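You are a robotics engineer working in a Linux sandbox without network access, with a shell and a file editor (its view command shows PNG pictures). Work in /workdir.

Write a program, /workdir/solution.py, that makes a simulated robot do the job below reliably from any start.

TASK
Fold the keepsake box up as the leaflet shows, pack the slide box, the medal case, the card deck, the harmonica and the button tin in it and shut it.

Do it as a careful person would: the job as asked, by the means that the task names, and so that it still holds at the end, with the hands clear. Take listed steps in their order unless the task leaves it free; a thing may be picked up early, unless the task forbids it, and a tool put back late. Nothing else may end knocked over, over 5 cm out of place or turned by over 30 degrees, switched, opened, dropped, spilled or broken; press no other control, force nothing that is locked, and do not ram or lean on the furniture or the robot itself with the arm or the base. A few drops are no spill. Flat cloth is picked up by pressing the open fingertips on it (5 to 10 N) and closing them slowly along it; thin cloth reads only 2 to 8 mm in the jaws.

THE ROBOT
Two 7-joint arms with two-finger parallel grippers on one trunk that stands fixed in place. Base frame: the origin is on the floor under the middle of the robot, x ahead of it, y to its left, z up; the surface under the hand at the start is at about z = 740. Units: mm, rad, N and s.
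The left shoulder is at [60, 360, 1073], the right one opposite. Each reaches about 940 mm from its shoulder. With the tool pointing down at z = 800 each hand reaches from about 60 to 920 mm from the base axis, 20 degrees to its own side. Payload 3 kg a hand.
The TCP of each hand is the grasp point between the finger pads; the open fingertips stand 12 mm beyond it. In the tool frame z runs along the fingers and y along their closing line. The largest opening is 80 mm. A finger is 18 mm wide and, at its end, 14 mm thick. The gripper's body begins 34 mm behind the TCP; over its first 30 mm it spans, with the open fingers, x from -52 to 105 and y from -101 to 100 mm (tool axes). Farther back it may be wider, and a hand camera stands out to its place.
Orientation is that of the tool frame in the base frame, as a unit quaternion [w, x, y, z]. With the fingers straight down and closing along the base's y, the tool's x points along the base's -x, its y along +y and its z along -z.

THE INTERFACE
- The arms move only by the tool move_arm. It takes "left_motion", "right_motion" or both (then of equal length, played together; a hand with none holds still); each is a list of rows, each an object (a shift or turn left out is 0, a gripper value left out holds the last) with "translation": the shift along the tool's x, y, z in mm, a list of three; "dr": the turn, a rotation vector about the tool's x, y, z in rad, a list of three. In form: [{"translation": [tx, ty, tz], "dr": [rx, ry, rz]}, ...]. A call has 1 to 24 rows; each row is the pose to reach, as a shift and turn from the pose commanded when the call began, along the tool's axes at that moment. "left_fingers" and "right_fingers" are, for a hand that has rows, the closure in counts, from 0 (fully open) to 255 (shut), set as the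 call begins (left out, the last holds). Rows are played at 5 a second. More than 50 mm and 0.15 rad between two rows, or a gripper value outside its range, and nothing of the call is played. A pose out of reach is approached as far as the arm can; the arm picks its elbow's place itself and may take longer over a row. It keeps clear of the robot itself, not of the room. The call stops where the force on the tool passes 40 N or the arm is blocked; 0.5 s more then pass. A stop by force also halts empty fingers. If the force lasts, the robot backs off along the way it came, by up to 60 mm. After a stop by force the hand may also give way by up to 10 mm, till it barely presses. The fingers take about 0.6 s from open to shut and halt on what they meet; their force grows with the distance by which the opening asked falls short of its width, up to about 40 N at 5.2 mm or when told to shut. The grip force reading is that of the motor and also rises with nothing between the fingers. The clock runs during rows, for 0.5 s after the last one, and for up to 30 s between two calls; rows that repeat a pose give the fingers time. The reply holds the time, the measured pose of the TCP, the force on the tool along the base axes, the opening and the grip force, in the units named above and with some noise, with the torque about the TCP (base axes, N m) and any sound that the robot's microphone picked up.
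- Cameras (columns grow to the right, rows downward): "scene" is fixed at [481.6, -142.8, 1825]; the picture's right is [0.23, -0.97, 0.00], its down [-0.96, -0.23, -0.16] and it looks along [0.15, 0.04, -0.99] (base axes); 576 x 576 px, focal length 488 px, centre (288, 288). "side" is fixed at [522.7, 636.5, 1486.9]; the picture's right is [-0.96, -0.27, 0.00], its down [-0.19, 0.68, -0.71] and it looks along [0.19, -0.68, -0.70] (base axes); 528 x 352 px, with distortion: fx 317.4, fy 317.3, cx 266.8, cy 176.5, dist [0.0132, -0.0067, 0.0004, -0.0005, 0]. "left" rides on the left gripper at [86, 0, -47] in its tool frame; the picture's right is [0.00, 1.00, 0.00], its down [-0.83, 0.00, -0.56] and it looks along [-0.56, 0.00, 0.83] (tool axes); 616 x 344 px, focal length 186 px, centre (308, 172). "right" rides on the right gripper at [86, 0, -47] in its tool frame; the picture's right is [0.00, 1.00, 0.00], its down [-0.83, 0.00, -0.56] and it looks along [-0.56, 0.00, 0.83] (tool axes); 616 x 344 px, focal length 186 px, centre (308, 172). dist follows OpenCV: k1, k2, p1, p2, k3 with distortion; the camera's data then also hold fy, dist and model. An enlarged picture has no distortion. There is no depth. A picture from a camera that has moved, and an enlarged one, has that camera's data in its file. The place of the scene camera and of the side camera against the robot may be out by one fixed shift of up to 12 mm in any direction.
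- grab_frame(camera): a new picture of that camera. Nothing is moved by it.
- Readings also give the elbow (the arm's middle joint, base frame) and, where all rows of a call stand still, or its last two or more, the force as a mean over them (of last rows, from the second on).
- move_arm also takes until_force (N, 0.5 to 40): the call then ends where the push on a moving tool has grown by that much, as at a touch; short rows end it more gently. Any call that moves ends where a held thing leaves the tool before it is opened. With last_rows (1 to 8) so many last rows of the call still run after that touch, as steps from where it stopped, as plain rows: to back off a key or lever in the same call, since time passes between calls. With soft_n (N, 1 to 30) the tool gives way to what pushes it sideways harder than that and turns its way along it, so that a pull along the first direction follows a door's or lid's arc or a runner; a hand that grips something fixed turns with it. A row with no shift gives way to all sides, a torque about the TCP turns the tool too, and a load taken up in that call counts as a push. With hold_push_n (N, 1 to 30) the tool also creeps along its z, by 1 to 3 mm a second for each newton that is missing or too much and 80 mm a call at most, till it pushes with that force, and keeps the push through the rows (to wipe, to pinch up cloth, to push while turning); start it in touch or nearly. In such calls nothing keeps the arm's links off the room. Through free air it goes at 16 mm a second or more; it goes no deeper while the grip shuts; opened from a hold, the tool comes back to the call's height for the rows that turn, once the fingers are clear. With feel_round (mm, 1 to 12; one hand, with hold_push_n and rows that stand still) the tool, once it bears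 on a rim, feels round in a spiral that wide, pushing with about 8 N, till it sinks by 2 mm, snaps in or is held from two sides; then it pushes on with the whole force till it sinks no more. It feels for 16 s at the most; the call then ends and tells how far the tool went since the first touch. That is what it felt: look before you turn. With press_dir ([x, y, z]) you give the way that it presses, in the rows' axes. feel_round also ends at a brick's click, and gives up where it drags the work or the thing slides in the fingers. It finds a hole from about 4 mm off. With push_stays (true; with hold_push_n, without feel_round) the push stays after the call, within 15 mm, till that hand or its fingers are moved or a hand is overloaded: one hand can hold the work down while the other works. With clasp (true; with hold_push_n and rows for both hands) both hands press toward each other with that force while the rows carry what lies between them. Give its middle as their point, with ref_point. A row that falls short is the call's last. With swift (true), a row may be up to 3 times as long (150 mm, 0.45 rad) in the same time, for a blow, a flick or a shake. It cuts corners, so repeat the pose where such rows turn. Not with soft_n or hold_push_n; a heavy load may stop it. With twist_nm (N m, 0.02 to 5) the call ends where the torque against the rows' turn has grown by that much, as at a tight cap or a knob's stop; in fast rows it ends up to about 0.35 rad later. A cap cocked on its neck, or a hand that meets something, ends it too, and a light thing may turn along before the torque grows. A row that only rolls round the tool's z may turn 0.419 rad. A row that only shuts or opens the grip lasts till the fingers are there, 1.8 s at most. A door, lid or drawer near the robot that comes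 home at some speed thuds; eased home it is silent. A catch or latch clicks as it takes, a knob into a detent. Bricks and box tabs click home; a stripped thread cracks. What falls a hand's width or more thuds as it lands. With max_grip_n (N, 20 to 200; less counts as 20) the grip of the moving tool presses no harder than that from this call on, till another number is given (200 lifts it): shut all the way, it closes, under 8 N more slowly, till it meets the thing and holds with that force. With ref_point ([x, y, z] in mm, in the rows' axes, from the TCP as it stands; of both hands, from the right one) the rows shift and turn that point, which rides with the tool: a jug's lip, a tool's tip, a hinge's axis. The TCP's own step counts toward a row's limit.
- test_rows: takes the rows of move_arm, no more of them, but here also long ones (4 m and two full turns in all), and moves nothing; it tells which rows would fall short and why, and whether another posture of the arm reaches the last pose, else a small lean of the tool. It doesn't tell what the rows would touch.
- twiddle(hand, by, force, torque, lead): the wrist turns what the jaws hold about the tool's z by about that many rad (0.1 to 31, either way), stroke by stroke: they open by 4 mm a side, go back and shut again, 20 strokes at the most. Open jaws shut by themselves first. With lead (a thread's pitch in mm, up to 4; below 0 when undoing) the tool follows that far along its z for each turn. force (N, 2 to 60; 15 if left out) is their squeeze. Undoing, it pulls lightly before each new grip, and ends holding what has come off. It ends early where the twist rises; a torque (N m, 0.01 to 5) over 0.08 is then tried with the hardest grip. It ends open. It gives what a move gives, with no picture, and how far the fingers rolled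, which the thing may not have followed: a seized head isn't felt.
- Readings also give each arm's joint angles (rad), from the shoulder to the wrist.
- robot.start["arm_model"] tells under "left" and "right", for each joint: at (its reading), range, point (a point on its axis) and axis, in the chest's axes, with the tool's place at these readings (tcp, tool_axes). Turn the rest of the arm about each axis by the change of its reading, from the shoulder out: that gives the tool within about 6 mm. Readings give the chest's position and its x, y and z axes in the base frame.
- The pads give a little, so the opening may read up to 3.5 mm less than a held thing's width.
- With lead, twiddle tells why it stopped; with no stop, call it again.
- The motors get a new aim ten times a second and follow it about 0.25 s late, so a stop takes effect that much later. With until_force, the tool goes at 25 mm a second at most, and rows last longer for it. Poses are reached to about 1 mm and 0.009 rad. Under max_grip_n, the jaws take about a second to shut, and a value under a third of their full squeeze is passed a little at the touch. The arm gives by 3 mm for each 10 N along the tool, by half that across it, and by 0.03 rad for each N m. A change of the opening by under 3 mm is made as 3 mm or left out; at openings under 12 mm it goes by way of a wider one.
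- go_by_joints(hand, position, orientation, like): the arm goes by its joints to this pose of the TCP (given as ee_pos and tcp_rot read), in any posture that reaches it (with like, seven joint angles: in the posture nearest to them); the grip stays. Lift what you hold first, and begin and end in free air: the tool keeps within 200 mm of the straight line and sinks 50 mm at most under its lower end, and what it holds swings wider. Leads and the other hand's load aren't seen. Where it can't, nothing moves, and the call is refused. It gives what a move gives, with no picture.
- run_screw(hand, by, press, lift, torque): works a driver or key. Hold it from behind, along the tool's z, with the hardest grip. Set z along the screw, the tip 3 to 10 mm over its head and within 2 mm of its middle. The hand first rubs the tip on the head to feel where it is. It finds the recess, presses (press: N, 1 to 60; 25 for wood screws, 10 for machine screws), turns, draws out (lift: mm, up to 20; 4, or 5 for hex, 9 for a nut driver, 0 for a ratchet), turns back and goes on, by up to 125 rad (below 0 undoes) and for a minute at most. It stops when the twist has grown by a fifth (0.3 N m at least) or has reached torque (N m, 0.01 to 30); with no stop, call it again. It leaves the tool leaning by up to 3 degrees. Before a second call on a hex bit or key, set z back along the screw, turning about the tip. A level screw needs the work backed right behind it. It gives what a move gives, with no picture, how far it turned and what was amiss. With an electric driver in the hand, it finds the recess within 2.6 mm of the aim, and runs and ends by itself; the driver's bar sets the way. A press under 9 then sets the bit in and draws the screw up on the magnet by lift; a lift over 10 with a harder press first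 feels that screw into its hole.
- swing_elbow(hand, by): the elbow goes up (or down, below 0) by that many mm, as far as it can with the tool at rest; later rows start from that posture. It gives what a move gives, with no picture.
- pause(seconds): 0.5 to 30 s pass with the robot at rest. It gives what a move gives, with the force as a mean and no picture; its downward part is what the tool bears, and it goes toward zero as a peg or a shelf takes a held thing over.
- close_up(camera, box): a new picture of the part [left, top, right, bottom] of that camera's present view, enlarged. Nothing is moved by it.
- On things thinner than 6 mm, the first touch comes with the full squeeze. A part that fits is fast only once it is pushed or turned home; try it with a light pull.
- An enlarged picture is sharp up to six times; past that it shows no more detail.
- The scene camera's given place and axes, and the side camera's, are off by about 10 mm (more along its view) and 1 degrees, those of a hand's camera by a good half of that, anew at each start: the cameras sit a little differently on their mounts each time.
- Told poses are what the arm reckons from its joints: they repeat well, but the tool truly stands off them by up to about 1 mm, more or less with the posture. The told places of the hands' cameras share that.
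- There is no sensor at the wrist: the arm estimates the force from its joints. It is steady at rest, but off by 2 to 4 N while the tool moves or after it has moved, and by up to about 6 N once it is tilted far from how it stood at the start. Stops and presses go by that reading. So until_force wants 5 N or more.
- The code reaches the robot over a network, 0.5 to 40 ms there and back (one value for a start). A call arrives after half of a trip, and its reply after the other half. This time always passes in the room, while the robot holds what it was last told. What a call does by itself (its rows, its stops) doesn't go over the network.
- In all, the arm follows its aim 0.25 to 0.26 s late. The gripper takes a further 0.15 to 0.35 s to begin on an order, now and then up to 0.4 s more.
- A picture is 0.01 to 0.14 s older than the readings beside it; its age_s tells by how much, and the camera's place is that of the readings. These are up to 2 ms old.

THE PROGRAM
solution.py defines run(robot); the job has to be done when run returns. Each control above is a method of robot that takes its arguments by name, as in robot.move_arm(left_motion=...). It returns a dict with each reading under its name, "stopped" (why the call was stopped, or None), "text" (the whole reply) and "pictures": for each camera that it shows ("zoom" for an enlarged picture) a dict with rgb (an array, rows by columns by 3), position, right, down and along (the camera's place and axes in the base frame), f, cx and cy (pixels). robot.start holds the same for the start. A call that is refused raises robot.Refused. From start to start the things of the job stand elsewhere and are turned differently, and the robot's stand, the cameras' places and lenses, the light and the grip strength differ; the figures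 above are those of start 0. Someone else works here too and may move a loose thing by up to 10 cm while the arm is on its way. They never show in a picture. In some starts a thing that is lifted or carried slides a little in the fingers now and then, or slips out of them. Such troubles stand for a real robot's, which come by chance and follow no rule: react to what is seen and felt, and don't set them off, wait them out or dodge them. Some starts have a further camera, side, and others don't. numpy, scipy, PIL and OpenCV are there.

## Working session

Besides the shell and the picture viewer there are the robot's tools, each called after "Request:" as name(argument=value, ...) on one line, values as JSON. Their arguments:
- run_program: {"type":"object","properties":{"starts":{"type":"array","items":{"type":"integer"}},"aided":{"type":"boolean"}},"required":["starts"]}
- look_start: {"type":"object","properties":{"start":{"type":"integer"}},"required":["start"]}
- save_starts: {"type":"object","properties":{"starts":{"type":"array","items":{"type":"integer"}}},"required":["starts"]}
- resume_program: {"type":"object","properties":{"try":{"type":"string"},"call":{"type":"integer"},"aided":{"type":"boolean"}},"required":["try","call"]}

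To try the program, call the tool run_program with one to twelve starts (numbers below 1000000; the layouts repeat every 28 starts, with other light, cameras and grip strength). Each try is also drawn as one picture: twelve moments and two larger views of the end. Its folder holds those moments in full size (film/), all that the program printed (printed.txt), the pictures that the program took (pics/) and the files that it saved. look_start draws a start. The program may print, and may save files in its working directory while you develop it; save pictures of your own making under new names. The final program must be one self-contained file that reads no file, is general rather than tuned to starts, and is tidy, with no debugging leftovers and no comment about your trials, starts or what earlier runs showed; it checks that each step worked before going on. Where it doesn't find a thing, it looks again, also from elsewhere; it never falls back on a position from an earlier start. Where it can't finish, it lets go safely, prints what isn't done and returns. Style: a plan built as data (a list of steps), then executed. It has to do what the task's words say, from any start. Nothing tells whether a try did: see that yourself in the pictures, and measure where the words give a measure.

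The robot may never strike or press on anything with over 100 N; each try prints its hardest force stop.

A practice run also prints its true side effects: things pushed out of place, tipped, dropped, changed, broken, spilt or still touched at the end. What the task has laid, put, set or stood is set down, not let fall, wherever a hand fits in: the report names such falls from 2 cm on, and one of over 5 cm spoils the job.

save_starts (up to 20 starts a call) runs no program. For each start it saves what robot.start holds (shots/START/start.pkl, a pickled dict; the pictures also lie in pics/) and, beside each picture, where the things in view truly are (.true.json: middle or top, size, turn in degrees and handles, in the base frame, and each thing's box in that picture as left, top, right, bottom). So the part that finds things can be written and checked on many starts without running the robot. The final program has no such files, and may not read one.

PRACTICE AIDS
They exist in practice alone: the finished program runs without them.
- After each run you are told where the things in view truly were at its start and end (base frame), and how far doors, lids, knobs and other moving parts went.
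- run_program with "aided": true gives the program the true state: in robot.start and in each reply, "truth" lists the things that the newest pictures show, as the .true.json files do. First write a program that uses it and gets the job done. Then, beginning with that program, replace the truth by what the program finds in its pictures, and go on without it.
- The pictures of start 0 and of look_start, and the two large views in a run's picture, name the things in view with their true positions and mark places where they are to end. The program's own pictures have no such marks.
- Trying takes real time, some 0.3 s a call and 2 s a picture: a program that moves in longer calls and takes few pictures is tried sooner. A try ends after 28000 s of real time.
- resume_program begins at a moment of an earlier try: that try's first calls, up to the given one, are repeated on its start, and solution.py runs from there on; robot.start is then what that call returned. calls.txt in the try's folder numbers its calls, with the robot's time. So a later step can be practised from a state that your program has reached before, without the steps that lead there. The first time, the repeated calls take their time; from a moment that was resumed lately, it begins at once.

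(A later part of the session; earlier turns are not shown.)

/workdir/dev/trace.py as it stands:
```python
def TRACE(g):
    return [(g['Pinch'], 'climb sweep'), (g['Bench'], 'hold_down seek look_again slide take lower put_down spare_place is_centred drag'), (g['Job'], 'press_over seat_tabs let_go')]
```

```bash
cd /workdir; cat src/f_job.py
```

```text
# ----------------------------------------------------------------------------------- the job

GOOD_FIT = 0.6      # this share of the blank's silhouette has to fit the picture
GRID = np.stack(np.meshgrid(np.arange(380.0, 1000, 5), np.arange(-760.0, 760, 5), indexing='ij'), axis=-1)


def near(place, radius):
    """A test of whether a spot lies within radius of place, in plan."""
    return lambda spot: np.linalg.norm(spot - place[:2]) < radius


class Bench:
    """Seeing what lies on the table, and moving it about."""

    def __init__(self, robot):
        self.arms = Arms(robot)
        self.cameras = {hand: Camera() for hand in HANDS}
        self.gain = {}                  # of each gripper, in N for each mm that it falls short
        self.blank = Blank()
        self.work = Blank()             # where the blank is to lie while it is folded
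        self.bare = np.zeros(GRID.shape[:2], bool)
        self.edge = None                # the x of the table's front edge
        self.places = {}                # of the keepsakes: x, y and yaw
        self.packed = set()
        self.held = None                # the hand and the keepsake in it
        self.holder = None              # the hand that presses the blank down

    def view(self, hand, of_load=False):
        picture = self.arms.picture(hand)
        load = ()
        if self.held and self.held[0] == hand and not of_load:
            load = (THINGS[self.held[1]].body((0, 0, 0), -TABLE - 9 - TIP, 8) - [0, 0, 4]) * [1, 1, -1]
        return View(picture, self.cameras[hand], self.arms.flip, self.arms.pose(hand), self.arms.gap(hand), load)

    def overviews(self, x=500.0, y=250.0, height=320.0):
        for hand in HANDS:
            self.arms.travel(hand, (np.array([x, y * SIDE[hand], TABLE + height]), DOWN), gap=0)
        return [self.view(hand) for hand in HANDS]

    # ---- the blank

    def find_blank(self):
        for spot in ((500, 250, 320), (580, 300, 290), (450, 220, 340)):
            state, share = search_blank(self.overviews(*spot), self.blank.state)
            if share > 0.2:
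                break
        else:
            raise GiveUp('the blank is not to be seen')
        if abs(state[2]) > 90 and not self.places:
            self.arms.mirror()
            self.cameras = {hand: self.cameras[OTHER[hand]] for hand in HANDS}
            state[1:3] = -state[1], wrap(180 - state[2])
        self.blank.state = state

    def tune_camera(self, hand):
        """Work out how the hand's camera sits, from high and low looks at the flat blank, and how hard it grips."""
        camera = self.cameras[hand]
        for _ in range(3):
            self.arms.take_turn(hand)
            views, squeezes = [], []
            for yaw, x, y, height in ((0, -20, -110, 230), (75, 0, -90, 150), (90, -90, -30, 85), (0, -50, 110, 110),
                                      (-75, 0, 100, 150), (-90, -90, -30, 85)):
                spot = self.blank.point(x, 70 + (100 + y) * SIDE[hand], height)
                self.arms.travel(hand, (self.within_reach(hand, spot), rz(yaw * SIDE[hand]) @ DOWN), gap=0, height=85)
                views.append(self.view(hand))
                squeezes.append(self.arms.read(hand, 'finger_force'))
            self.gain[hand] = float(np.clip(np.median(squeezes) / 8.2, 2, 5))
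            state, _ = coarse_pose(views, self.blank.state, 16, 3)
            for view in views:
                view.balance(state)
            for _ in range(3):
                state, share = fine_fit(views, state, pose_doubt(), camera)
            if share > 0.8:
                self.blank.state = state
                return
            camera.mount = np.zeros(6)
            self.find_blank()
        raise GiveUp(f'the pictures of the {hand} camera do not agree')

    def measure(self, views, spans=None):
        """Fit the blank to the views; spans gives the hinges that have moved, each with its possible range."""
        spans = spans or {}
        doubt = pose_doubt(2.5, 0.8) + np.where(self.blank.state != 0, 2.0, 0.0)
        doubt[[INDEX[hinge] for hinge in spans]] = 12.0
        fits = []
        for step in (0, 8, 40):
            state = self.blank.state
            if step:
                state, _ = coarse_pose(views, state, step, 2 if step < 10 else 4)
            trials = [state]
            for hinge, span in spans.items():
                trials = [bent for trial in trials
                          for bent in coarse_angles(views, trial, hinge, *span)[:3 if len(trials) == 1 else 1]]
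            fits += [(*fine_fit(views, trial, doubt), 0.05 * rank) for rank, trial in enumerate(trials)]
            state, share, _ = max(fits, key=lambda fit: fit[1] - fit[2])
            if share > 0.88:
                break
        if share > GOOD_FIT:
            self.blank.state = state
        return share > GOOD_FIT

    def look(self, hand, poses, spans=None, gap=None):
        """Measure the blank from the poses that poses() gives for it, and end at the last of them."""
        for attempt in range(5):
            before = self.blank.state.copy()
            views = []
            for point, rotation in poses():
                self.arms.travel(hand, (self.within_reach(hand, point), rotation), gap, height=80)
                views.append(self.view(hand))
            if self.measure(views, spans):
                change = abs(self.blank.state - before)
                if max(change[:2]) < 15 and change[2] < 4:
                    return
            else:
                self.look_again(hand, spans, attempt)
        raise GiveUp('the blank is lost from sight')

    def look_again(self, hand, spans, attempt):
        """Look for the blank from higher up."""
        spot = self.blank.point(-80, 160 if hand == 'left' else 0, max(220, self.blank.height + 40) + 30 * attempt)
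        self.arms.travel(hand, (self.within_reach(hand, spot), DOWN))
        views = [self.view(hand)]
        if not self.measure(views, spans):
            state, share = search_blank(views, self.blank.state)
            if share > 0.3:
                self.blank.state = state

    def hover(self, x, y, height, yaw=0.0):
        """The pose with the fingertips at this point of the blank's frame, pointing down."""
        return tip_pose(self.blank.point(x, y, height), self.blank.axes @ rz(yaw) @ DOWN)

    def choose_work_place(self, margin, nearest, farthest, y):
        """Have the middle of the base margin in from the table's edge, as far as the hands' reach allows."""
        self.work.state[:2] = np.clip(self.edge + margin, nearest, farthest), y

    def make_room(self, *place):
        self.choose_work_place(*place)
        self.clear_way()

    def shift_blank(self, *place):
        self.choose_work_place(*place)
        self.settle(leeway=16)

    def off_place(self):
        """How far the blank is from its work place."""
        return max(np.linalg.norm(self.blank.point(0, y) - self.work.point(0, y)) for y in (-100, 250))

    def drag(self, hand, handle, thickness, leeway):
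        """Draw the blank to its work place by a wall; handle() gives the hand's pose astride that wall."""
        arms, blank = self.arms, self.blank
        for _ in range(5):
            if self.off_place() < leeway:
                return
            self.clear_way()
            arms.take_turn(hand)
            self.look(hand, lambda: [raised(handle(), 80)], gap=36)
            if self.off_place() < leeway or any(self.in_the_way(*item) for item in self.places.items()):
                continue
            p, r = handle()
            arms.move(hand, [(p - 40 * r[:, 2], r)])
            if not arms.touch(hand, (p, r), 9):
                arms.grip(hand, 0, rows=6, max_grip_n=20)
                if abs(arms.gap(hand) - thickness) < 3:
                    blank.state[:3] = self.work.state[:3]
                    arms.move(hand, [handle()], step=12, swing=2)
                arms.grip(hand, 36, max_grip_n=200)
            arms.shift(hand, -40 * arms.aim[hand][1][:, 2])
            self.look(hand, lambda: [raised(handle(), 80)])
        raise GiveUp('the blank cannot be drawn to where the hands reach it')

    def settle(self, leeway=12.0):
        """Bring the blank back to its work place by the near side wall."""
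        hand = self.hand_for(self.blank.point(-100, 0))

        def handle():
            crease = Crease(self.blank, 'near side', hand)
            out, height = 38 * unit(crease.angle)
            return crease.point(out, HALF_CARD + height), crease.tilted(crease.angle - 90)

        self.drag(hand, handle, 3.5, leeway)

    def hold_down(self, hand, y, x=0.0, z=3.0, lean=15, force=25):
        """Keep the blank down at a point with the shut fingers of one hand, which leans away from the other."""
        def pose(height):
            rotation = self.blank.axes @ rx(-lean * SIDE[hand]) @ rz(-90 * SIDE[hand]) @ DOWN
            return tip_pose(self.blank.point(x, y, height), rotation, x=HALF_FINGER)

        self.arms.take_turn(hand)
        self.look(hand, lambda: [pose(115)], gap=0)
        self.arms.move(hand, [pose(z + 12), pose(z + 3)])
        self.holder = hand
        self.arms.bear(hand, self.arms.force(hand) + force * UP)

    def release(self):
        if self.holder:
            hand, self.holder = self.holder, None
            self.arms.rise(hand, 110)

    # ---- the keepsakes

    def survey(self):
        """Find the table's edge, its bare parts and the keepsakes."""
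        for spot in ((540, 300, 300), (650, 400, 260), (560, 220, 220)):
            views = self.overviews(*spot)
            for view in views:
                pixels, seen = view.project(np.insert(GRID, 2, TABLE, axis=-1))
                self.bare |= seen & (view.sample(view.table, pixels) > 0.9)
            self.edge = float(GRID[np.argmax(self.bare.sum(axis=1) > 30), 0, 0])
            for name in THINGS:
                if name not in self.places:
                    self.sight(name, views, self.on_table)
            if len(self.places) == len(THINGS):
                return
        raise GiveUp('not found: ' + ', '.join(name for name in THINGS if name not in self.places))

    def on_table(self, point):
        return self.edge < point[0] < 1050 and abs(point[1]) < 720

    def floor_at(self, point):
        """How high over the table a keepsake lies there."""
        x, y, _ = self.blank.local(np.array([*point[:2], TABLE]))
        under = [THINGS[name].height for name in self.packed
                 if np.linalg.norm(THINGS[name].footprint(self.places[name]) - point[:2], axis=1).min() < 10]
        return 3.0 + max(under, default=0) if abs(x) < 100 and -105 < y < 360 else 0.0

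    def sight(self, name, views, allowed, floor=0.0):
        """Note where the views show the keepsake; False if they do not."""
        best = 0.0
        for view in views:
            pose, fit = find_thing(view, name, self.blank.state, self.edge, allowed, floor)
            if fit > 0.4 and fit - np.linalg.norm(pose[:2] - view.origin[:2]) / 2000 > best:
                best = fit - np.linalg.norm(pose[:2] - view.origin[:2]) / 2000
                self.places[name] = pose
        if best and THINGS[name].is_round:
            spot = self.places[name][:2]
            yaw = max(range(-90, 91, 30), key=lambda yaw: min(self.finger_room(name, [*spot, yaw]), 10) - abs(yaw) / 100)
            self.places[name] = np.append(spot, yaw)
        return best > 0

    def seek(self, name):
        """Look for a keepsake that is not where it was."""
        last = self.places[name]
        hand = self.hand_for(last)
        spots = [(last[0] - 60, np.clip(last[1], -420, 420), 200), (540, 300 * SIDE[hand], 300),
                 (*self.blank.point(-70, 0)[:2], 220), (640, 400 * SIDE[hand], 260), (540, -150 * SIDE[hand], 300)]
        self.arms.take_turn(hand)
        for x, y, height in spots:
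            self.arms.travel(hand, (self.within_reach(hand, (max(x, 450), y, TABLE + height), 740), DOWN), gap=0)
            if self.sight(name, [self.view(hand)], self.on_table):
                return
        raise GiveUp(f'the {name} is lost from sight')

    @staticmethod
    def hand_for(point):
        return 'left' if point[1] > 40 else 'right'

    @staticmethod
    def within_reach(hand, point, most=REACH - 10):
        way = np.array(point[:2]) - SHOULDER[hand][:2]
        return np.append(SHOULDER[hand][:2] + way * min(1.0, most / np.linalg.norm(way)), point[2])

    def room_round(self, points, name):
        """The least distance, in plan, from the points to any standing card or any other keepsake on the same level."""
        card = faces(self.blank.state)[1]
        others = [THINGS[other].footprint(place) for other, place in self.places.items()
                  if other != name and (other not in self.packed or self.floor_at(self.places[name]) < 10)]
        things = np.concatenate([card[card[:, 2] > TABLE + 12, :2], *others])
        return np.linalg.norm(points[:, None] - things, axis=2).min()

    def finger_room(self, name, place):
        """How much the open fingers have to spare beside the keepsake."""
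        across = (THINGS[name].width / 2 + 14) * unit(place[2] + 90)
        return self.room_round(place[:2] + np.outer([-1, 1], across), name) - 11

    def in_the_way(self, name, place):
        """Whether the blank, on its way to the work place, or the hands there would meet the keepsake."""
        if name in self.packed:
            return False
        points = THINGS[name].footprint(place)
        now, goal = self.blank.state[:3], self.work.state[:3]
        gaps = [distance_to_blank(points, now + (goal - now) * part) for part in np.linspace(0, 1, 9)]
        by_handle = np.linalg.norm(points - self.blank.point(-160, 0)[:2], axis=1).min() < 35
        return gaps[-1] < 30 or min(gaps) < min(12, gaps[0] - 3) or by_handle

    def spare_place(self, hand, name):
        """A place on the table for the keepsake that is near, out of the way and not by an end of the table."""
        table = np.zeros(self.bare.shape, np.uint8)
        cv2.drawContours(table, cv2.findContours(np.uint8(self.bare), cv2.RETR_EXTERNAL, cv2.CHAIN_APPROX_NONE)[0], -1, 1, -1)
        low, high = GRID[0, np.flatnonzero(table.sum(axis=0) > 20)[[0, -1]], 1]
        thing = THINGS[name]
        table = cv2.erode(table, np.ones((int(thing.length + 30) // 5 | 1, int(thing.width + 30) // 5 | 1)))
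        options = []
        for spot in GRID[::3, ::3][table[::3, ::3] > 0]:
            if not 380 < reach(hand, spot) < 745 or spot[1] * SIDE[hand] > 600:
                continue
            place = np.append(spot, 0.0)
            points = THINGS[name].footprint(place)
            gap = min(distance_to_blank(points, self.work.state), distance_to_blank(points, self.blank.state) + 15)
            room = self.room_round(points, name) if gap > 36 else 0
            if room > 25:
                by_end = 115 - min(spot[1] - low, high - spot[1])
                cramped = np.maximum(0, [by_end, 60 - gap, 45 - room]) @ [20, 5, 5]
                options.append((np.linalg.norm(spot - self.places[name][:2]) + cramped, place))
        for _, place in sorted(options, key=lambda option: option[0]):
            if not self.in_the_way(name, place):
                return place
        raise GiveUp(f'there is no room to put the {name} aside')

    def clear_way(self):
        """Put aside the keepsakes that lie where the blank is to be folded."""
        for name in THINGS:
            for _ in range(4):
                if not self.in_the_way(name, self.places[name]):
                    break
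                hand = self.approach(name)
                place = self.spare_place(hand, name)
                if self.take(hand, name):
                    self.put_down(hand, name, place, clearance=28)

    def grasp_pose(self, hand, name, place, floor):
        yaw = wrap(place[2], 180)
        if abs(yaw) > 80:
            yaw = wrap(yaw + 90 * SIDE[hand], 180) - 90 * SIDE[hand]
        return tip_pose([place[0], place[1], TABLE + floor + 9], rz(yaw) @ DOWN)

    def approach(self, name):
        """Bring a hand over the keepsake, ready to take it, and return that hand."""
        arms = self.arms
        for attempt in range(10):
            place = self.places[name]
            hand, floor = self.hand_for(place), self.floor_at(place)
            arms.take_turn(hand)
            far = reach(hand, place) > REACH
            if far:
                pose = self.within_reach(hand, (*place[:2], TABLE + 120), 750), rz(heading(place - SHOULDER[hand])) @ DOWN
            else:
                pose = raised(self.grasp_pose(hand, name, place, floor), 90)
            arms.travel(hand, pose, gap=min(80, THINGS[name].width + 18))
            if not self.sight(name, [self.view(hand)], near(place, 130), floor):
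                self.seek(name)
                continue
            change, place = self.places[name] - place, self.places[name]
            if far and reach(hand, place) > REACH:
                self.slide(hand, name, self.nearer_spot(hand, name))
            elif not far and np.linalg.norm(change[:2]) < 15 and abs(wrap(change[2], 180)) < 10:
                if self.finger_room(name, place) > 0 or attempt > 5:
                    return hand
                self.slide(hand, name, self.freer_spot(name))
        raise GiveUp(f'the {name} cannot be reached')

    def nearer_spot(self, hand, name):
        """Where a keepsake can be slid to, so that the hand reaches it."""
        place = self.places[name]

        def option(swerve):
            ways = place[:2] - np.outer(np.arange(5, 260, 5), unit(heading(place - SHOULDER[hand]) + swerve))
            path = ways[:np.argmax([reach(hand, way) < REACH - 25 for way in ways]) + 1]
            room = min(self.room_round(path, name), distance_to_blank(path, self.blank.state) + 30)
            return min(room, THINGS[name].radius + 30) - abs(swerve) / 10, path[-1]

        return max(map(option, range(-45, 46, 15)), key=lambda option: option[0])[1]

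    def freer_spot(self, name):
        """Where a keepsake can be slid to, so that the fingers fit beside it."""
        def merit(shift):
            place = self.places[name] + [*shift, 0]
            room = min(self.finger_room(name, place), self.room_round(THINGS[name].footprint(place), name), 12)
            return room - np.linalg.norm(shift) / 20 - 50 * (place[0] < self.edge + 40)

        shifts = [length * unit(angle) for length in (14, 28) for angle in range(0, 360, 30)]
        return self.places[name][:2] + max(shifts, key=merit)

    def slide(self, hand, name, end):
        """Slide a keepsake to end with a fingertip on its top."""
        arms, place = self.arms, self.places[name]
        lean = np.clip((reach(hand, place) - 770) / 3.3, 8, 35)
        rotation = rz(heading(place - SHOULDER[hand])) @ ry(-lean) @ DOWN
        pose = tip_pose([*place[:2], TABLE + self.floor_at(place) + THINGS[name].height], rotation, x=HALF_FINGER)
        arms.move(hand, [(pose[0] + 80 * UP + 30 * arms.inward(hand), rotation), raised(pose, 40), raised(pose, 15),
                         raised(pose, 3)], gap=0)
        arms.bear(hand, arms.force(hand) + 12 * UP, steps=5)
        arms.shift(hand, np.append(end - place[:2], 0), step=8)
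        arms.rise(hand, 60)
        self.places[name] = np.append(end, place[2])

    def holds(self, hand, name):
        return any(abs(self.arms.gap(hand) - stance.width + 1) < 5 for stance in THINGS[name].stances)

    def is_centred(self, hand, name):
        """Whether the hand's camera shows that the keepsake is held by its middle."""
        view = self.view(hand, of_load=True)
        position = self.arms.pose(hand)[0]
        pose, fit = find_thing(view, name, self.blank.state, self.edge, near(position, 90), position[2] - TABLE - TIP - 9)
        return fit > 0.4 and near(position, 12)(pose[:2])

    def take(self, hand, name):
        """Grip the keepsake that the hand hovers over; False if that failed."""
        arms, place = self.arms, self.places[name]
        pose = self.grasp_pose(hand, name, place, self.floor_at(place))
        if abs(wrap(heading(pose[1][:, 0]) - heading(arms.aim[hand][1][:, 0]))) > 90:
            pose = pose[0], rz(180) @ pose[1]
        arms.move(hand, [raised(pose, 50), raised(pose, 22)])
        if arms.touch(hand, pose, 9):
            arms.shift(hand, 3 * UP)
        arms.grip(hand, 0, rows=6, max_grip_n=20)
        if self.holds(hand, name):
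            self.held = hand, name
            return True
        arms.grip(hand, min(80, arms.gap(hand) + 15), max_grip_n=200)
        arms.rise(hand, 70)
        return False

    def lower(self, hand, name, pose):
        """Set the held keepsake down at pose and let go; False if it came to rest on something else."""
        arms = self.arms
        arms.touch(hand, raised(pose, -1), 7)
        if arms.pose(hand)[0][2] > pose[0][2] + 12:
            arms.shift(hand, 8 * UP)
            return False
        arms.grip(hand, arms.gap(hand) + 7.5, max_grip_n=200)
        self.held = None
        arms.move(hand, [raised(pose, 25), raised(pose, 100)], step=25)
        return True

    def put_down(self, hand, name, place, clearance):
        """Carry the held keepsake to a place on the table."""
        floor = self.floor_at(place)
        pose = self.grasp_pose(hand, name, place, floor)
        self.arms.travel(hand, raised(pose, clearance), height=clearance + 9 + TIP)
        if not self.holds(hand, name):
            self.held = None
            self.seek(name)
        elif self.lower(hand, name, pose):
            self.places[name] = place
            if not self.sight(name, [self.view(hand)], near(place, 100), floor):
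                self.seek(name)
        else:
            raise Stopped(f'the {name} does not come down on the table')
```

```bash
cd /workdir; cat src/g_fold.py; cat x1.py dev/x1.py 2>/dev/null
```

```text
# The roll of the inner wall: y and z of the inner fingertip's edge, the hand's lean and its gap.
ROLL = ((-150, 70, 36, 45), (-122, 58, 36, 45), (-99, 57, 36, 45), (-85, 61, 36, 45), (-72.5, 64, 36, 45),
        (-68, 53, 27, 46), (-68.5, 43.5, 19, 42.5), (-72, 34.5, 11, 37.5), (-76, 26, 3, 33))

# The tucking in of the flap: the angles of the lid and the flap that the fingers are set for.
TUCK = ((73, 15), (73, 35), (73, 55), (73, 75), (73, 92), (74, 112), (78, 110), (81, 106), (83, 101))


def along_front(angle):
    """The direction, as (y, z), of a front panel that has been raised by angle."""
    return unit(180 - angle)


class Job(Bench):
    """The steps of the leaflet, and the packing."""

    def raise_panel(self, name, aim, least):
        """Fold a panel up till it stays at about aim, and at least at least."""
        hand = self.hand_for(self.blank.point(*PANELS[name].hinge))

        def poses():
            crease = Crease(self.blank, name, hand)
            return [crease.above(-170, 82), crease.above(-5, 72)]

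        goal, swept = aim / SET, None
        for _ in range(14):
            self.arms.take_turn(hand)
            self.look(hand, poses, {name: (-4, 124)}, gap=80)
            crease = Crease(self.blank, name, hand)
            if crease.angle > least:
                return
            if swept == goal:
                goal = min(goal + (aim - crease.angle) / SET, 178)
            if name != 'near side' and self.off_place() > (25 if reach(hand, crease.origin) < REACH - 15 else 12):
                self.settle()
                swept = None
                continue
            pinch = Pinch(self.arms, hand, crease, self.gain[hand])
            try:
                swept = pinch.sweep(goal) if crease.length * unit(crease.angle)[1] > 23 else pinch.climb()
            except Stopped:
                swept = None
            pinch.leave()
        raise GiveUp(f'the {name} does not stay up')

    def crease_sides(self):
        """Press both side walls far over, so that they stay upright."""
        self.settle(leeway=20)
        self.hold_down('left', 240)
        for name in ('far side', 'near side'):
            def poses():
                crease = Crease(self.blank, name, 'right')
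                return [crease.above(-150, 90), crease.above(0, 85)]

            ears = [name.replace('side', end + ' ear') for end in ('front', 'back')]
            self.look('right', poses, {name: (40, 124)}, gap=0)
            for goal in (160, 164, 168):
                if self.blank[name] < 90:
                    self.press_over('right', Crease(self.blank, name, 'right'), goal)
                    self.blank[ears[0]] = self.blank[ears[1]] = -42
                    self.look('right', poses, {name: (40, 124), ears[1]: (-56, 4)})
            if self.blank[name] < 84:
                raise GiveUp(f'the {name} leans out')
        self.release()

    def press_over(self, hand, crease, goal, most=31):
        """Push a standing wall inward with shut fingers, then press on its edge till it is at goal."""
        arms = self.arms

        def pose(angle, radius, off=0.0):
            out, height = radius * unit(angle) + (HALF_CARD + off) * unit(angle - 90)
            return crease.pose(crease.point(out, HALF_CARD + height), 0, 0)

        start = pose(crease.angle, 43, 11)
        arms.move(hand, [raised(start, 45), start])
        zero = arms.force(hand)
        arms.move(hand, [pose(90, 43), pose(105, 43), pose(120, 46), pose(130, 52), pose(135, 56)], step=8)
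        for _ in range(14):
            height = arms.pose(hand)[0][2] - TIP - TABLE - 2.8
            angle = 180 - np.degrees(np.arcsin(np.clip(height / crease.length, 0, 1)))
            if angle > goal:
                break
            shift = arms.trim(hand, zero + most * UP, 3.5)
            lead = (crease.point(crease.length * unit(angle + 3)[0] + FINGER - 5, 0) - arms.pose(hand)[0]) @ crease.out
            arms.move(hand, [(arms.aim[hand][0] + shift + (np.clip(lead, -3, 3) - shift @ crease.out) * crease.out,
                              crease.level)] * 3)
        arms.pause(4)
        arms.move(hand, [pose(150, 47), pose(135, 43), pose(120, 43), pose(105, 43), pose(90, 43, 3)], step=6)
        arms.rise(hand, 45)

    def fold_ears(self, end, aim):
        """Swing the two ears of one end in, while the other hand keeps the blank down."""
        hand, sign = ('left', 1) if end == 'back' else ('right', -1)
        self.settle(leeway=20)
        self.hold_down(OTHER[hand], -185 if end == 'back' else 220)
        for side, across in (('far', 1), ('near', -1)):
            name = f'{side} {end} ear'

            def pose(angle, off=0.0):
                rotation = self.blank.axes @ rx(-20 * sign) @ DOWN
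                along, normal = unit(angle - 90), unit(angle)
                spot = (42 if angle > 0 else 30) * along - (HALF_CARD + off) * normal
                spot[0] -= HALF_FINGER * np.clip(5 * normal[0], -1, 1)
                if angle < 0:
                    spot[0] = 59.8 * along[0] - HALF_CARD - HALF_FINGER - off
                point = self.blank.point(across * (101.6 - spot[0]), sign * (103.2 - spot[1]), 20)
                return tip_pose(point, rotation, y=-sign * FINGER)

            def poses():
                return [self.hover(across * 90, sign * 110, 110)]

            for attempt in range(4):
                self.look(hand, poses, {name: (-56, 100)}, gap=0)
                if self.blank[name] > 45:
                    break
                if attempt == 3:
                    raise GiveUp(f'the {name} does not stay in')
                first = min(self.blank[name] - 6, -10)
                self.arms.move(hand, [raised(pose(first, 6), 60), pose(first, 6)])
                goal = aim / SET
                path = (first / 2, 1, 10, 20, 30, 45, 60, 75, 90, 105, 120, 135, goal)
                self.arms.move(hand, [pose(angle) for angle in path], step=7)
                self.arms.pause(4)
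                self.arms.move(hand, [pose(angle) for angle in (130, 110, 90, 75)], step=8)
                self.arms.rise(hand, 60)
                self.blank[name], self.blank[f'{side} side'] = aim, 89
            self.blank[name] = aim
        self.arms.park(hand)
        self.release()

    def look_at_front(self, spans):
        self.arms.straighten('right')
        self.look('right', lambda: [self.hover(0, -240, 100), self.hover(0, -140, 130)], spans, gap=56)

    def raise_front(self):
        """Lift the front wall, with the standing inner wall as its handle."""
        arms, blank = self.arms, self.blank
        self.settle(leeway=20)
        self.hold_down('left', 220)
        for _ in range(4):
            self.look_at_front({'front wall': (-2, 94), 'wall top': (10, 110)})
            low = blank['front wall']
            if low > 33:
                return

            def pose(angle, out=0.0):
                handle = 75 + angle / 3
                y, z = [-106.5, HALF_CARD] + 51.1 * along_front(angle) + (36.5 + out) * along_front(handle)
                return blank.point(0, y, z), blank.axes @ rx(90 - handle) @ DOWN

            arms.move('right', [raised(pose(low, 45), 30), pose(low, 45), pose(low)])
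            arms.grip('right', 0, rows=6, max_grip_n=20)
            if 1 < arms.gap('right') < 6:
                arms.move('right', [pose(angle) for angle in np.linspace(low, 88, 8)], step=4)
                arms.pause(4)
                arms.move('right', [pose(75), pose(62)], step=5)
                blank['front wall'], blank['wall top'] = 46, 43
            arms.grip('right', 44, max_grip_n=200)
            arms.rise('right', 60)
        raise GiveUp('the front wall does not stay up')

    def jaws(self, y, z, lean, gap):
        """The pose with the right hand astride the front wall, its inner fingertip's edge at (y, z)."""
        return tip_pose(self.blank.point(0, y, z), self.blank.axes @ rx(lean) @ DOWN, y=gap / 2)

    def roll_inner_wall(self):
        """Stand the front wall up with the outer finger, and roll the inner wall down with the inner one."""
        if not self.holder:
            self.hold_down('left', 220)
        self.arms.travel('right', self.jaws(-172, 80, 36, 45), gap=45, height=135)
        for y, z, lean, gap in ROLL:
            self.arms.move('right', [self.jaws(y, z, lean, gap)], gap, step=6, swing=3.5)
        self.release()

    def astride(self, lean):
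        """The pose with the double wall deep between the fingers."""
        return self.blank.point(0, -103.2, 26), self.blank.axes @ rx(lean) @ DOWN

    def press_wall(self, gap, strokes=0):
        """Press on the double wall with the palm. Each stroke draws its top inward, while the fingers give way."""
        arms = self.arms
        arms.grip('right', gap, max_grip_n=200)
        arms.move('right', [self.astride(0)], swing=4)
        wanted = arms.force('right') + 28 * UP
        arms.bear('right', wanted, limit=3)
        for stroke in range(1, strokes + 1):
            arms.shift('right', self.blank.axes @ [0, 3, 0], gap + 4 * min(stroke, 3), step=1)
            arms.bear('right', wanted, limit=2, steps=2)
        arms.pause(3)
        arms.shift('right', UP * (self.astride(0)[0] - arms.aim['right'][0])[2], gap, step=4)

    def seat_tabs(self):
        """Pinch the double wall and rock the hand, which works the tabs into their slots; True if they click."""
        arms = self.arms
        clicks = arms.clicks
        arms.move('right', [self.jaws(-78, 14, -12, 35)], gap=35, step=8, swing=3.5)
        for _ in range(4):
            arms.move('right', [self.astride(-12)] * 5, gap=0, step=3, max_grip_n=24)
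            for _ in range(4):
                if arms.clicks == clicks:
                    arms.move('right', [self.astride(lean) for lean in (3, 3, -12, -12)], swing=2)
            if arms.clicks == clicks and arms.gap('right') > 14:
                self.press_wall(arms.gap('right') + 6, strokes=6)
            elif arms.clicks == clicks:
                self.press_wall(15, strokes=2)
                self.press_wall(10)
                self.press_wall(13)
            if arms.clicks > clicks:
                self.press_wall(32)
                break
        else:
            arms.grip('right', 80)
        arms.rise('right', 70)
        return arms.clicks > clicks

    def lock_front(self):
        """Roll the inner wall over the ears, and press its tabs into their slots."""
        blank = self.blank
        for attempt in range(5):
            if attempt or not self.holder:
                self.look_at_front({'front wall': (30, 94), 'inner wall': (0, 110)})
            if blank['front wall'] < 82:
                self.roll_inner_wall()
            else:
                self.arms.travel('right', self.jaws(-70, 30, 0, 50), gap=50)
            blank['front wall'], blank['wall top'], blank['inner wall'] = 89, 70, 50
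            if self.seat_tabs():
                blank['wall top'] = blank['inner wall'] = 90
                self.look_at_front({'front wall': (30, 94)})
                if blank['front wall'] > 82:
                    return
        raise GiveUp('the tabs of the front wall do not catch')

    # ---- packing

    def is_packed(self, name):
        corners = self.blank.local(THINGS[name].body(self.places[name]))
        return bool((abs(corners[:, :2]) < 104).all())

    def pack(self, name):
        """Lay a keepsake in its place in the box."""
        arms, blank = self.arms, self.blank
        x, y, yaw = THINGS[name].spot
        for attempt in range(10):
            hand = self.approach(name)
            if not self.take(hand, name):
                continue

            def pose(height=0.0, nudge=0.0):
                return self.hover(*([x, y] + nudge * unit(yaw)), 12 + height, -yaw * SIDE[hand])

            arms.shift(hand, 15 * UP, step=8)
            self.look(hand, lambda: [self.hover(0, 0, 72), pose(60)])
            if not self.holds(hand, name):
                self.held = None
                self.seek(name)
                continue
            if attempt < 5 and not self.is_centred(hand, name):
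                arms.move(hand, [self.hover(0, 0, 72)])
                if not self.is_centred(hand, name):
                    self.put_down(hand, name, self.places[name], clearance=62)
                    continue
            for nudge in (0, 7, -7, 14, -14):
                arms.move(hand, [pose(arms.aim[hand][0][2] - pose()[0][2], nudge)])
                if self.lower(hand, name, pose(0, nudge)):
                    break
            else:
                raise Stopped(f'the {name} does not go down in the box')
            self.places[name] = np.append(blank.point(x, y)[:2], blank.yaw + yaw)
            if not self.sight(name, [self.view(hand)], lambda spot: self.floor_at(spot) > 0, 3.0):
                self.seek(name)
            if self.is_packed(name):
                self.packed.add(name)
                return
        raise GiveUp(f'the {name} is not in the box')

    # ---- the lid

    def lid_point(self, back, lid, length):
        """The point (y, z) that lies at length along the lid."""
        return [106.5, HALF_CARD] + 51.1 * unit(back) + length * unit(back + lid)

    def look_at_lid(self, hand):
        self.arms.take_turn(hand)
        self.look(hand, lambda: [self.hover(-200, 160 + 100 * SIDE[hand], 260)],
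                  {'back wall': (0, 90), 'lid': (0, 70)}, gap=50)

    def swing_lid(self, hand, goal, pull=0.0):
        """Take the flap and swing it to goal: the angles of the back wall, the lid and the hand.

        The arc is wider than the lid's by pull. Returns the hand's pose for any part of the way.
        """
        arms, blank = self.arms, self.blank
        first = np.array([blank['back wall'], blank['lid'], 0.0])
        first[2] = min(55, first.sum() + blank['flap'] - 75)

        def pose(part, out=0.0):
            back, lid, lean = first + (goal - first) * [part, min(1, 3.5 * part), part]
            y, z = self.lid_point(back, lid, 203.5 + pull * min(1, 30 * part)) + (30 + out) * unit(90 + lean)
            return blank.point(-30, y, z), blank.axes @ rx(lean) @ ry(-15) @ DOWN

        arms.move(hand, [pose(0, 70), pose(0)])
        arms.grip(hand, 0, rows=6, max_grip_n=20)
        if 1 < arms.gap(hand) < 7:
            blank['back wall'] = 28
            for stretch in np.split(np.linspace(0, 1, 31)[1:], 3):
                arms.move(hand, [pose(part) for part in stretch], step=14)
                arms.tuck_elbow(hand)
        if not 1 < arms.gap(hand) < 7:
            raise Stopped('the flap is not in the fingers')
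        return pose

    def crease_back_wall(self):
        """Bend the back wall up, with the box held down and the lid taut, so that the lid's crease stays stiff."""
        arms, blank = self.arms, self.blank
        for _ in range(3):
            self.look_at_lid('left')
            if blank['back wall'] + blank['lid'] > 12:
                return
            blank['back wall'] = blank['lid'] = 0
            deck = self.places['card deck']
            x, y, _ = blank.local(np.append(deck[:2], TABLE))
            self.hold_down('right', y - 10, x, self.floor_at(deck), lean=8, force=22)
            self.look('left', lambda: [self.hover(-70, 330, 130)], gap=50)
            pose = self.swing_lid('left', (75, 0, 22), pull=4)
            arms.pause(4)
            arms.move('left', [pose(part) for part in np.linspace(0.9, 0.4, 6)], step=14)
            arms.grip('left', 50, max_grip_n=200)
            arms.move('left', [pose(0.4, 70)])
            self.release()
        raise GiveUp('the back wall does not stay up')

    def draw_box_along(self, *place):
        """Draw the box by its front wall to where both hands reach the lid."""
        self.choose_work_place(*place)
        self.drag('right', lambda: self.hover(0, -103.2, 38), 9.5, 15)

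    def backing(self, x, y, z, lean):
        """The left hand's pose for leaning its shut fingers on the box from behind."""
        return tip_pose(self.blank.point(x, y, z), self.blank.axes @ rx(-lean) @ rz(-90) @ DOWN, x=-HALF_FINGER)

    def raise_lid(self):
        """Stand the back wall and the lid up, and back them with the left hand."""
        arms, blank = self.arms, self.blank
        self.look_at_lid('right')
        pose = self.swing_lid('right', (88, 8, 50))
        self.holder = 'left'
        blank['back wall'], blank['lid'], blank['flap'] = 86, 6, 47
        arms.move('left', [self.backing(-65, 220, 130, 55)], gap=0)
        arms.move('left', [self.backing(-65, 120, 112, 55), self.backing(-65, 104, 112, 55)], step=12)
        arms.pause(2)
        arms.grip('right', 60, max_grip_n=200)
        arms.move('right', [pose(1, 55)], gap=80)
        self.look('right', lambda: [self.hover(-40, -90, 260)], {'lid': (-4, 36)})

    def straddle(self, lid, flap, back=45.0, gap=None, lean=None):
        """The right hand's pose and gap with one fingertip on the lid and the other on the flap."""
        on_lid = self.lid_point(88, lid, 203 - back) + HALF_CARD * unit(lid - 2)
        on_flap = self.lid_point(88, lid, 203) + 22 * unit(88 + lid + flap) + HALF_CARD * unit(lid + flap - 2)
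        gap = gap or float(np.linalg.norm(on_lid - on_flap))
        lean = heading(on_lid - on_flap) if lean is None else lean
        return tip_pose(self.blank.point(35, *on_lid), self.blank.axes @ rx(lean) @ DOWN, y=gap / 2), gap

    def lid_slope(self):
        """Look by how many degrees the lid stands open."""
        self.blank['back wall'], self.blank['flap'] = 88, 87
        self.look('right', lambda: [self.hover(-120, -95, 170)], {'lid': (56, 100), 'back wall': (36, 90)}, gap=80)
        if self.blank['back wall'] < 70:
            raise GiveUp('the back wall has not come up')
        return 180 - self.blank['back wall'] - self.blank['lid']

    def tuck_flap(self):
        """Bring the lid down and tuck its flap in behind the front wall, with the left hand as a stop for the box."""
        arms, blank = self.arms, self.blank
        if not self.holder:
            self.raise_lid()
        position, rotation = arms.aim['left']
        behind = blank.local(position + rotation @ [-HALF_FINGER, 0, TIP])[1] + 18
        start = tip_pose(blank.point(35, behind, 237), blank.axes @ rx(-8) @ DOWN, y=40)
        arms.travel('right', raised(start, 60), height=325)
        if arms.touch('right', start, 9):
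            raise Stopped('the fingers do not pass the top of the lid')
        arms.move('right', [self.straddle(lid, 105, 18 + lid / 5, 80, -8)[0] for lid in (8, 16, 24, 32)], step=12)
        arms.move('left', [self.backing(-65, 122, 112, 55), self.backing(30, 122, 40, 35),
                           self.backing(30, 109.3, 40, 35)], step=12)
        for _ in range(3):
            arms.move('right', [self.straddle(lid, 105, 25, 80, -10)[0] for lid in (40, 48, 56, 62, 68, 73)], step=12)
            for lid, flap in TUCK:
                pose, gap = self.straddle(lid, flap)
                arms.move('right', [pose] * 2, gap, step=10, swing=3.5)
            pose, gap = self.straddle(*TUCK[-1], gap=gap + 8)
            arms.move('right', [pose] * 3, gap)
            arms.rise('right', 110)
            blank['lid'] = 86
            if self.lid_slope() < 14:
                return
            arms.lift('right', 230)
        raise GiveUp('the flap does not go in')

    def press_lid(self):
        """Press the lid flush with the walls."""
        arms = self.arms
        for _ in range(3):
            arms.travel('right', self.hover(0, -60, 85), gap=0, height=135)
            arms.touch('right', self.hover(0, -60, 53), 14)
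            arms.pause(4)
            arms.rise('right', 60)
            if self.holder:
                self.holder = None
                arms.shift('left', self.blank.axes @ [0, 60, 0])
                arms.park('left')
            self.blank['lid'] = 92
            if self.lid_slope() < 3.5:
                return
        raise GiveUp('the lid does not stay shut')

    def let_go(self):
        """Put down what is held, open the fingers and take both hands clear, the one that holds the blank last."""
        arms = self.arms
        for hand in sorted(HANDS, key=lambda hand: hand == self.holder):
            try:
                if self.held and self.held[0] == hand and self.holds(hand, self.held[1]):
                    name = self.held[1]
                    self.put_down(hand, name, self.places[name], clearance=62)
                if arms.gap(hand) > 1:
                    arms.grip(hand, 80, max_grip_n=200)
                if hand != self.holder:
                    arms.lift(hand, self.blank.height + 50)
                arms.park(hand)
            except (Stopped, GiveUp):
                continue
        self.held = self.holder = None

    def stand_clear(self):
        for hand in HANDS:
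            self.arms.park(hand)


PLAN = [
    ('find the blank', Job.find_blank),
    ('tune the left camera', Job.tune_camera, 'left'),
    ('tune the right camera', Job.tune_camera, 'right'),
    ('find the keepsakes', Job.survey),
    ('make room', Job.make_room, 120, 600, 630, -30),
    ('raise the near side wall', Job.raise_panel, 'near side', 73, 62),
    ('draw the blank into reach', Job.settle),
    ('raise the far side wall', Job.raise_panel, 'far side', 73, 62),
    ('crease the side walls upright', Job.crease_sides),
    ('fold the back ears in', Job.fold_ears, 'back', 88),
    ('fold the front ears in', Job.fold_ears, 'front', 85),
    ('shift the blank till the wings lie on the table', Job.shift_blank, 150, 600, 700, -30),
    ('crease the inner wall', Job.raise_panel, 'wall top', 66, 52),
    ('raise the front wall', Job.raise_front),
    ('roll the inner wall into its slots', Job.lock_front),
    ('raise the far wing', Job.raise_panel, 'far wing', 97, 91),
    ('raise the near wing', Job.raise_panel, 'near wing', 97, 91),
    ('raise the flap', Job.raise_panel, 'flap', 58, 48),
    ('draw the box into reach', Job.shift_blank, 150, 600, 655, -30),
    *[(f'pack the {name}', Job.pack, name) for name in THINGS],
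    ('crease the back wall', Job.crease_back_wall),
    ('draw the box along', Job.draw_box_along, 112, 620, 660, -205),
    ('raise the back wall and the lid', Job.raise_lid),
    ('bring the lid down and tuck its flap in', Job.tuck_flap),
    ('press the lid shut', Job.press_lid),
    ('take the hands clear', Job.stand_clear),
]


def carry_out(job, action, arguments, tries=3):
    """Do one step; where a move of it is stopped, let go and begin it anew."""
    for _ in range(tries):
        try:
            return action(job, *arguments)
        except Stopped as stop:
            why = stop
            job.let_go()
    raise GiveUp(why)


def run(robot):
    job = Job(robot)
    for number, (_, action, *arguments) in enumerate(PLAN):
        try:
            carry_out(job, action, arguments)
        except (GiveUp, robot.Refused) as why:
            job.let_go()
            print(f'Gave up: {why}. Not done: ' + '; '.join(step[0] for step in PLAN[number:]))
            return
    print('The box is folded, packed and shut.')


_lock = Job.seat_tabs
def _seat(self):
    if not _lock(self):
        raise GiveUp('no click')
    return True
Job.seat_tabs = _seat
Job.let_go = lambda self: None
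```

```bash
cd /workdir; ls runs/095_start9; cat dev/tabs.py; cat dev/mk.py; tail -60 runs/095_start9/log.txt | cut -c1-220
```

```text
calls.txt
film
film.png
log.txt
pics
printed.txt
rec.pkl
solution.py
from off import *
import re
for d in sorted(sum((glob.glob(f'/workdir/runs/{a}_start*') for a in sys.argv[1:]),[])):
    L=open(d+'/log.txt').read()
    m=re.search(r'#(\d+) \S+ +> seat_tabs',L)
    if not m: continue
    a=int(m.group(1)); b=int(re.search(r'#(\d+) \S+ +< seat_tabs',L).group(1))
    cl=[int(x) for x in re.findall(r'#(\d+) \S+ +extra .*click',L)]
    R=Run(os.path.basename(d)); o=[]
    for r in R.of('move'):
        if a<r['n']<=b and (r['rows']>4 or r['n'] in cl):
            g=lambda k:(re.search(k+r'=(-?\d+)',r['truth']) or [0,'0'])[1]
            o.append(f"{'*' if r['n'] in cl else ''}g{r['gap']:.0f}:{g('WT')}+{g('IW')}")
    print(os.path.basename(d),' '.join(o))
"""mk.py [until=TITLE] [cheat=1] [resume=RUN:STEPNO] [from=TITLE] [extra=file] -> solution.py with the dev wrapper"""
import sys,glob,pickle,base64,py_compile
a=dict(x.split('=',1) for x in sys.argv[1:])
src=''.join(open(f).read() for f in sorted(glob.glob('/workdir/src/[a-z]_*.py')))
def records(d):
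    out=[]
    with open(d+'/rec.pkl','rb') as f:
        while True:
            try: out.append(pickle.load(f))
            except EOFError: return out
res=''
if 'resume' in a:
    rs=[]
    for part in a['resume'].split(','):
        run,step=part.split(':')
        d=(glob.glob(f'/workdir/runs/{run}') or glob.glob(f'/workdir/runs/{run}*'))[0]
        rec=records(d)
        r=[r for r in rec if r['kind']=='step' and r['number']==int(step)][0]
        print('resume',d.split('/')[-1],'call',r['n'],r['title'])
        rs.append(r)
    res=base64.b64encode(pickle.dumps(rs)).decode()
head=f"\n\nUNTIL={a.get('until','')!r}\nCHEAT={int(a.get('cheat',0))}\nFROM={a.get('from','')!r}\nRESUME={res!r}\n"
head+=open('/workdir/dev/trace.py').read()
extra=open('/workdir/dev/'+a['extra']).read() if 'extra' in a else ''
open(a.get('out','/workdir/solution.py'),'w').write(src+head+open('/workdir/dev/wrap.py').read()+extra)
py_compile.compile(a.get('out','/workdir/solution.py'),doraise=True)
#585 772s STEP 14 roll the inner wall into its slots (real 0)
#594 786s   STOP move_arm stopped in row 3 (right hand): the held thing left the tool; the commanded pose is now the meas | T 596 -31 0 FW=89 WT=21 IW=104 nfe=90 ffe=90
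#597 791s  > seat_tabs
#605 815s   STOP move_arm stopped in row 3 (right hand): the held thing left the tool; the commanded pose is now the meas | T 595 -35 0 FW=90 WT=51 IW=120 NS=89 nfe=90 FS=89 ffe=90
#617 830s   STOP move_arm stopped in row 5 (right hand): the held thing left the tool; the commanded pose is now the meas | T 592 -29 -1 FW=90 WT=70 IW=105 NS=89 nfe=90 FS=89 ffe=90
#641 866s   STOP move_arm stopped in row 5 (right hand): the held thing left the tool; the commanded pose is now the meas | T 593 -35 0 tilt1 FW=90 WT=68 IW=107 NS=89 nfe=90 FS=88 ffe=90
#659 902s   STOP move_arm stopped in row 4 (right hand): the held thing left the tool; the commanded pose is now the meas | T 593 -30 -1 FW=90 WT=70 IW=105 NS=89 nfe=90 FS=89 ffe=90
#679 927s   extra {'heard': 'click, click'}
#696 950s  < seat_tabs True T 591 -35 0 FW=90 WT=81 IW=98 NS=89 nfe=90 FS=89 ffe=90
#702 955s   measure ok [0.97] 0.1s at 591 -34 -0.2 err -0.2 0.8 -0.2 | FW=90/90 WT=90/81 IW=90/98 NS=90/nan nfe=85/90 nbe=88/86 FS=90/nan ffe=84/90 fbe=87/86
```

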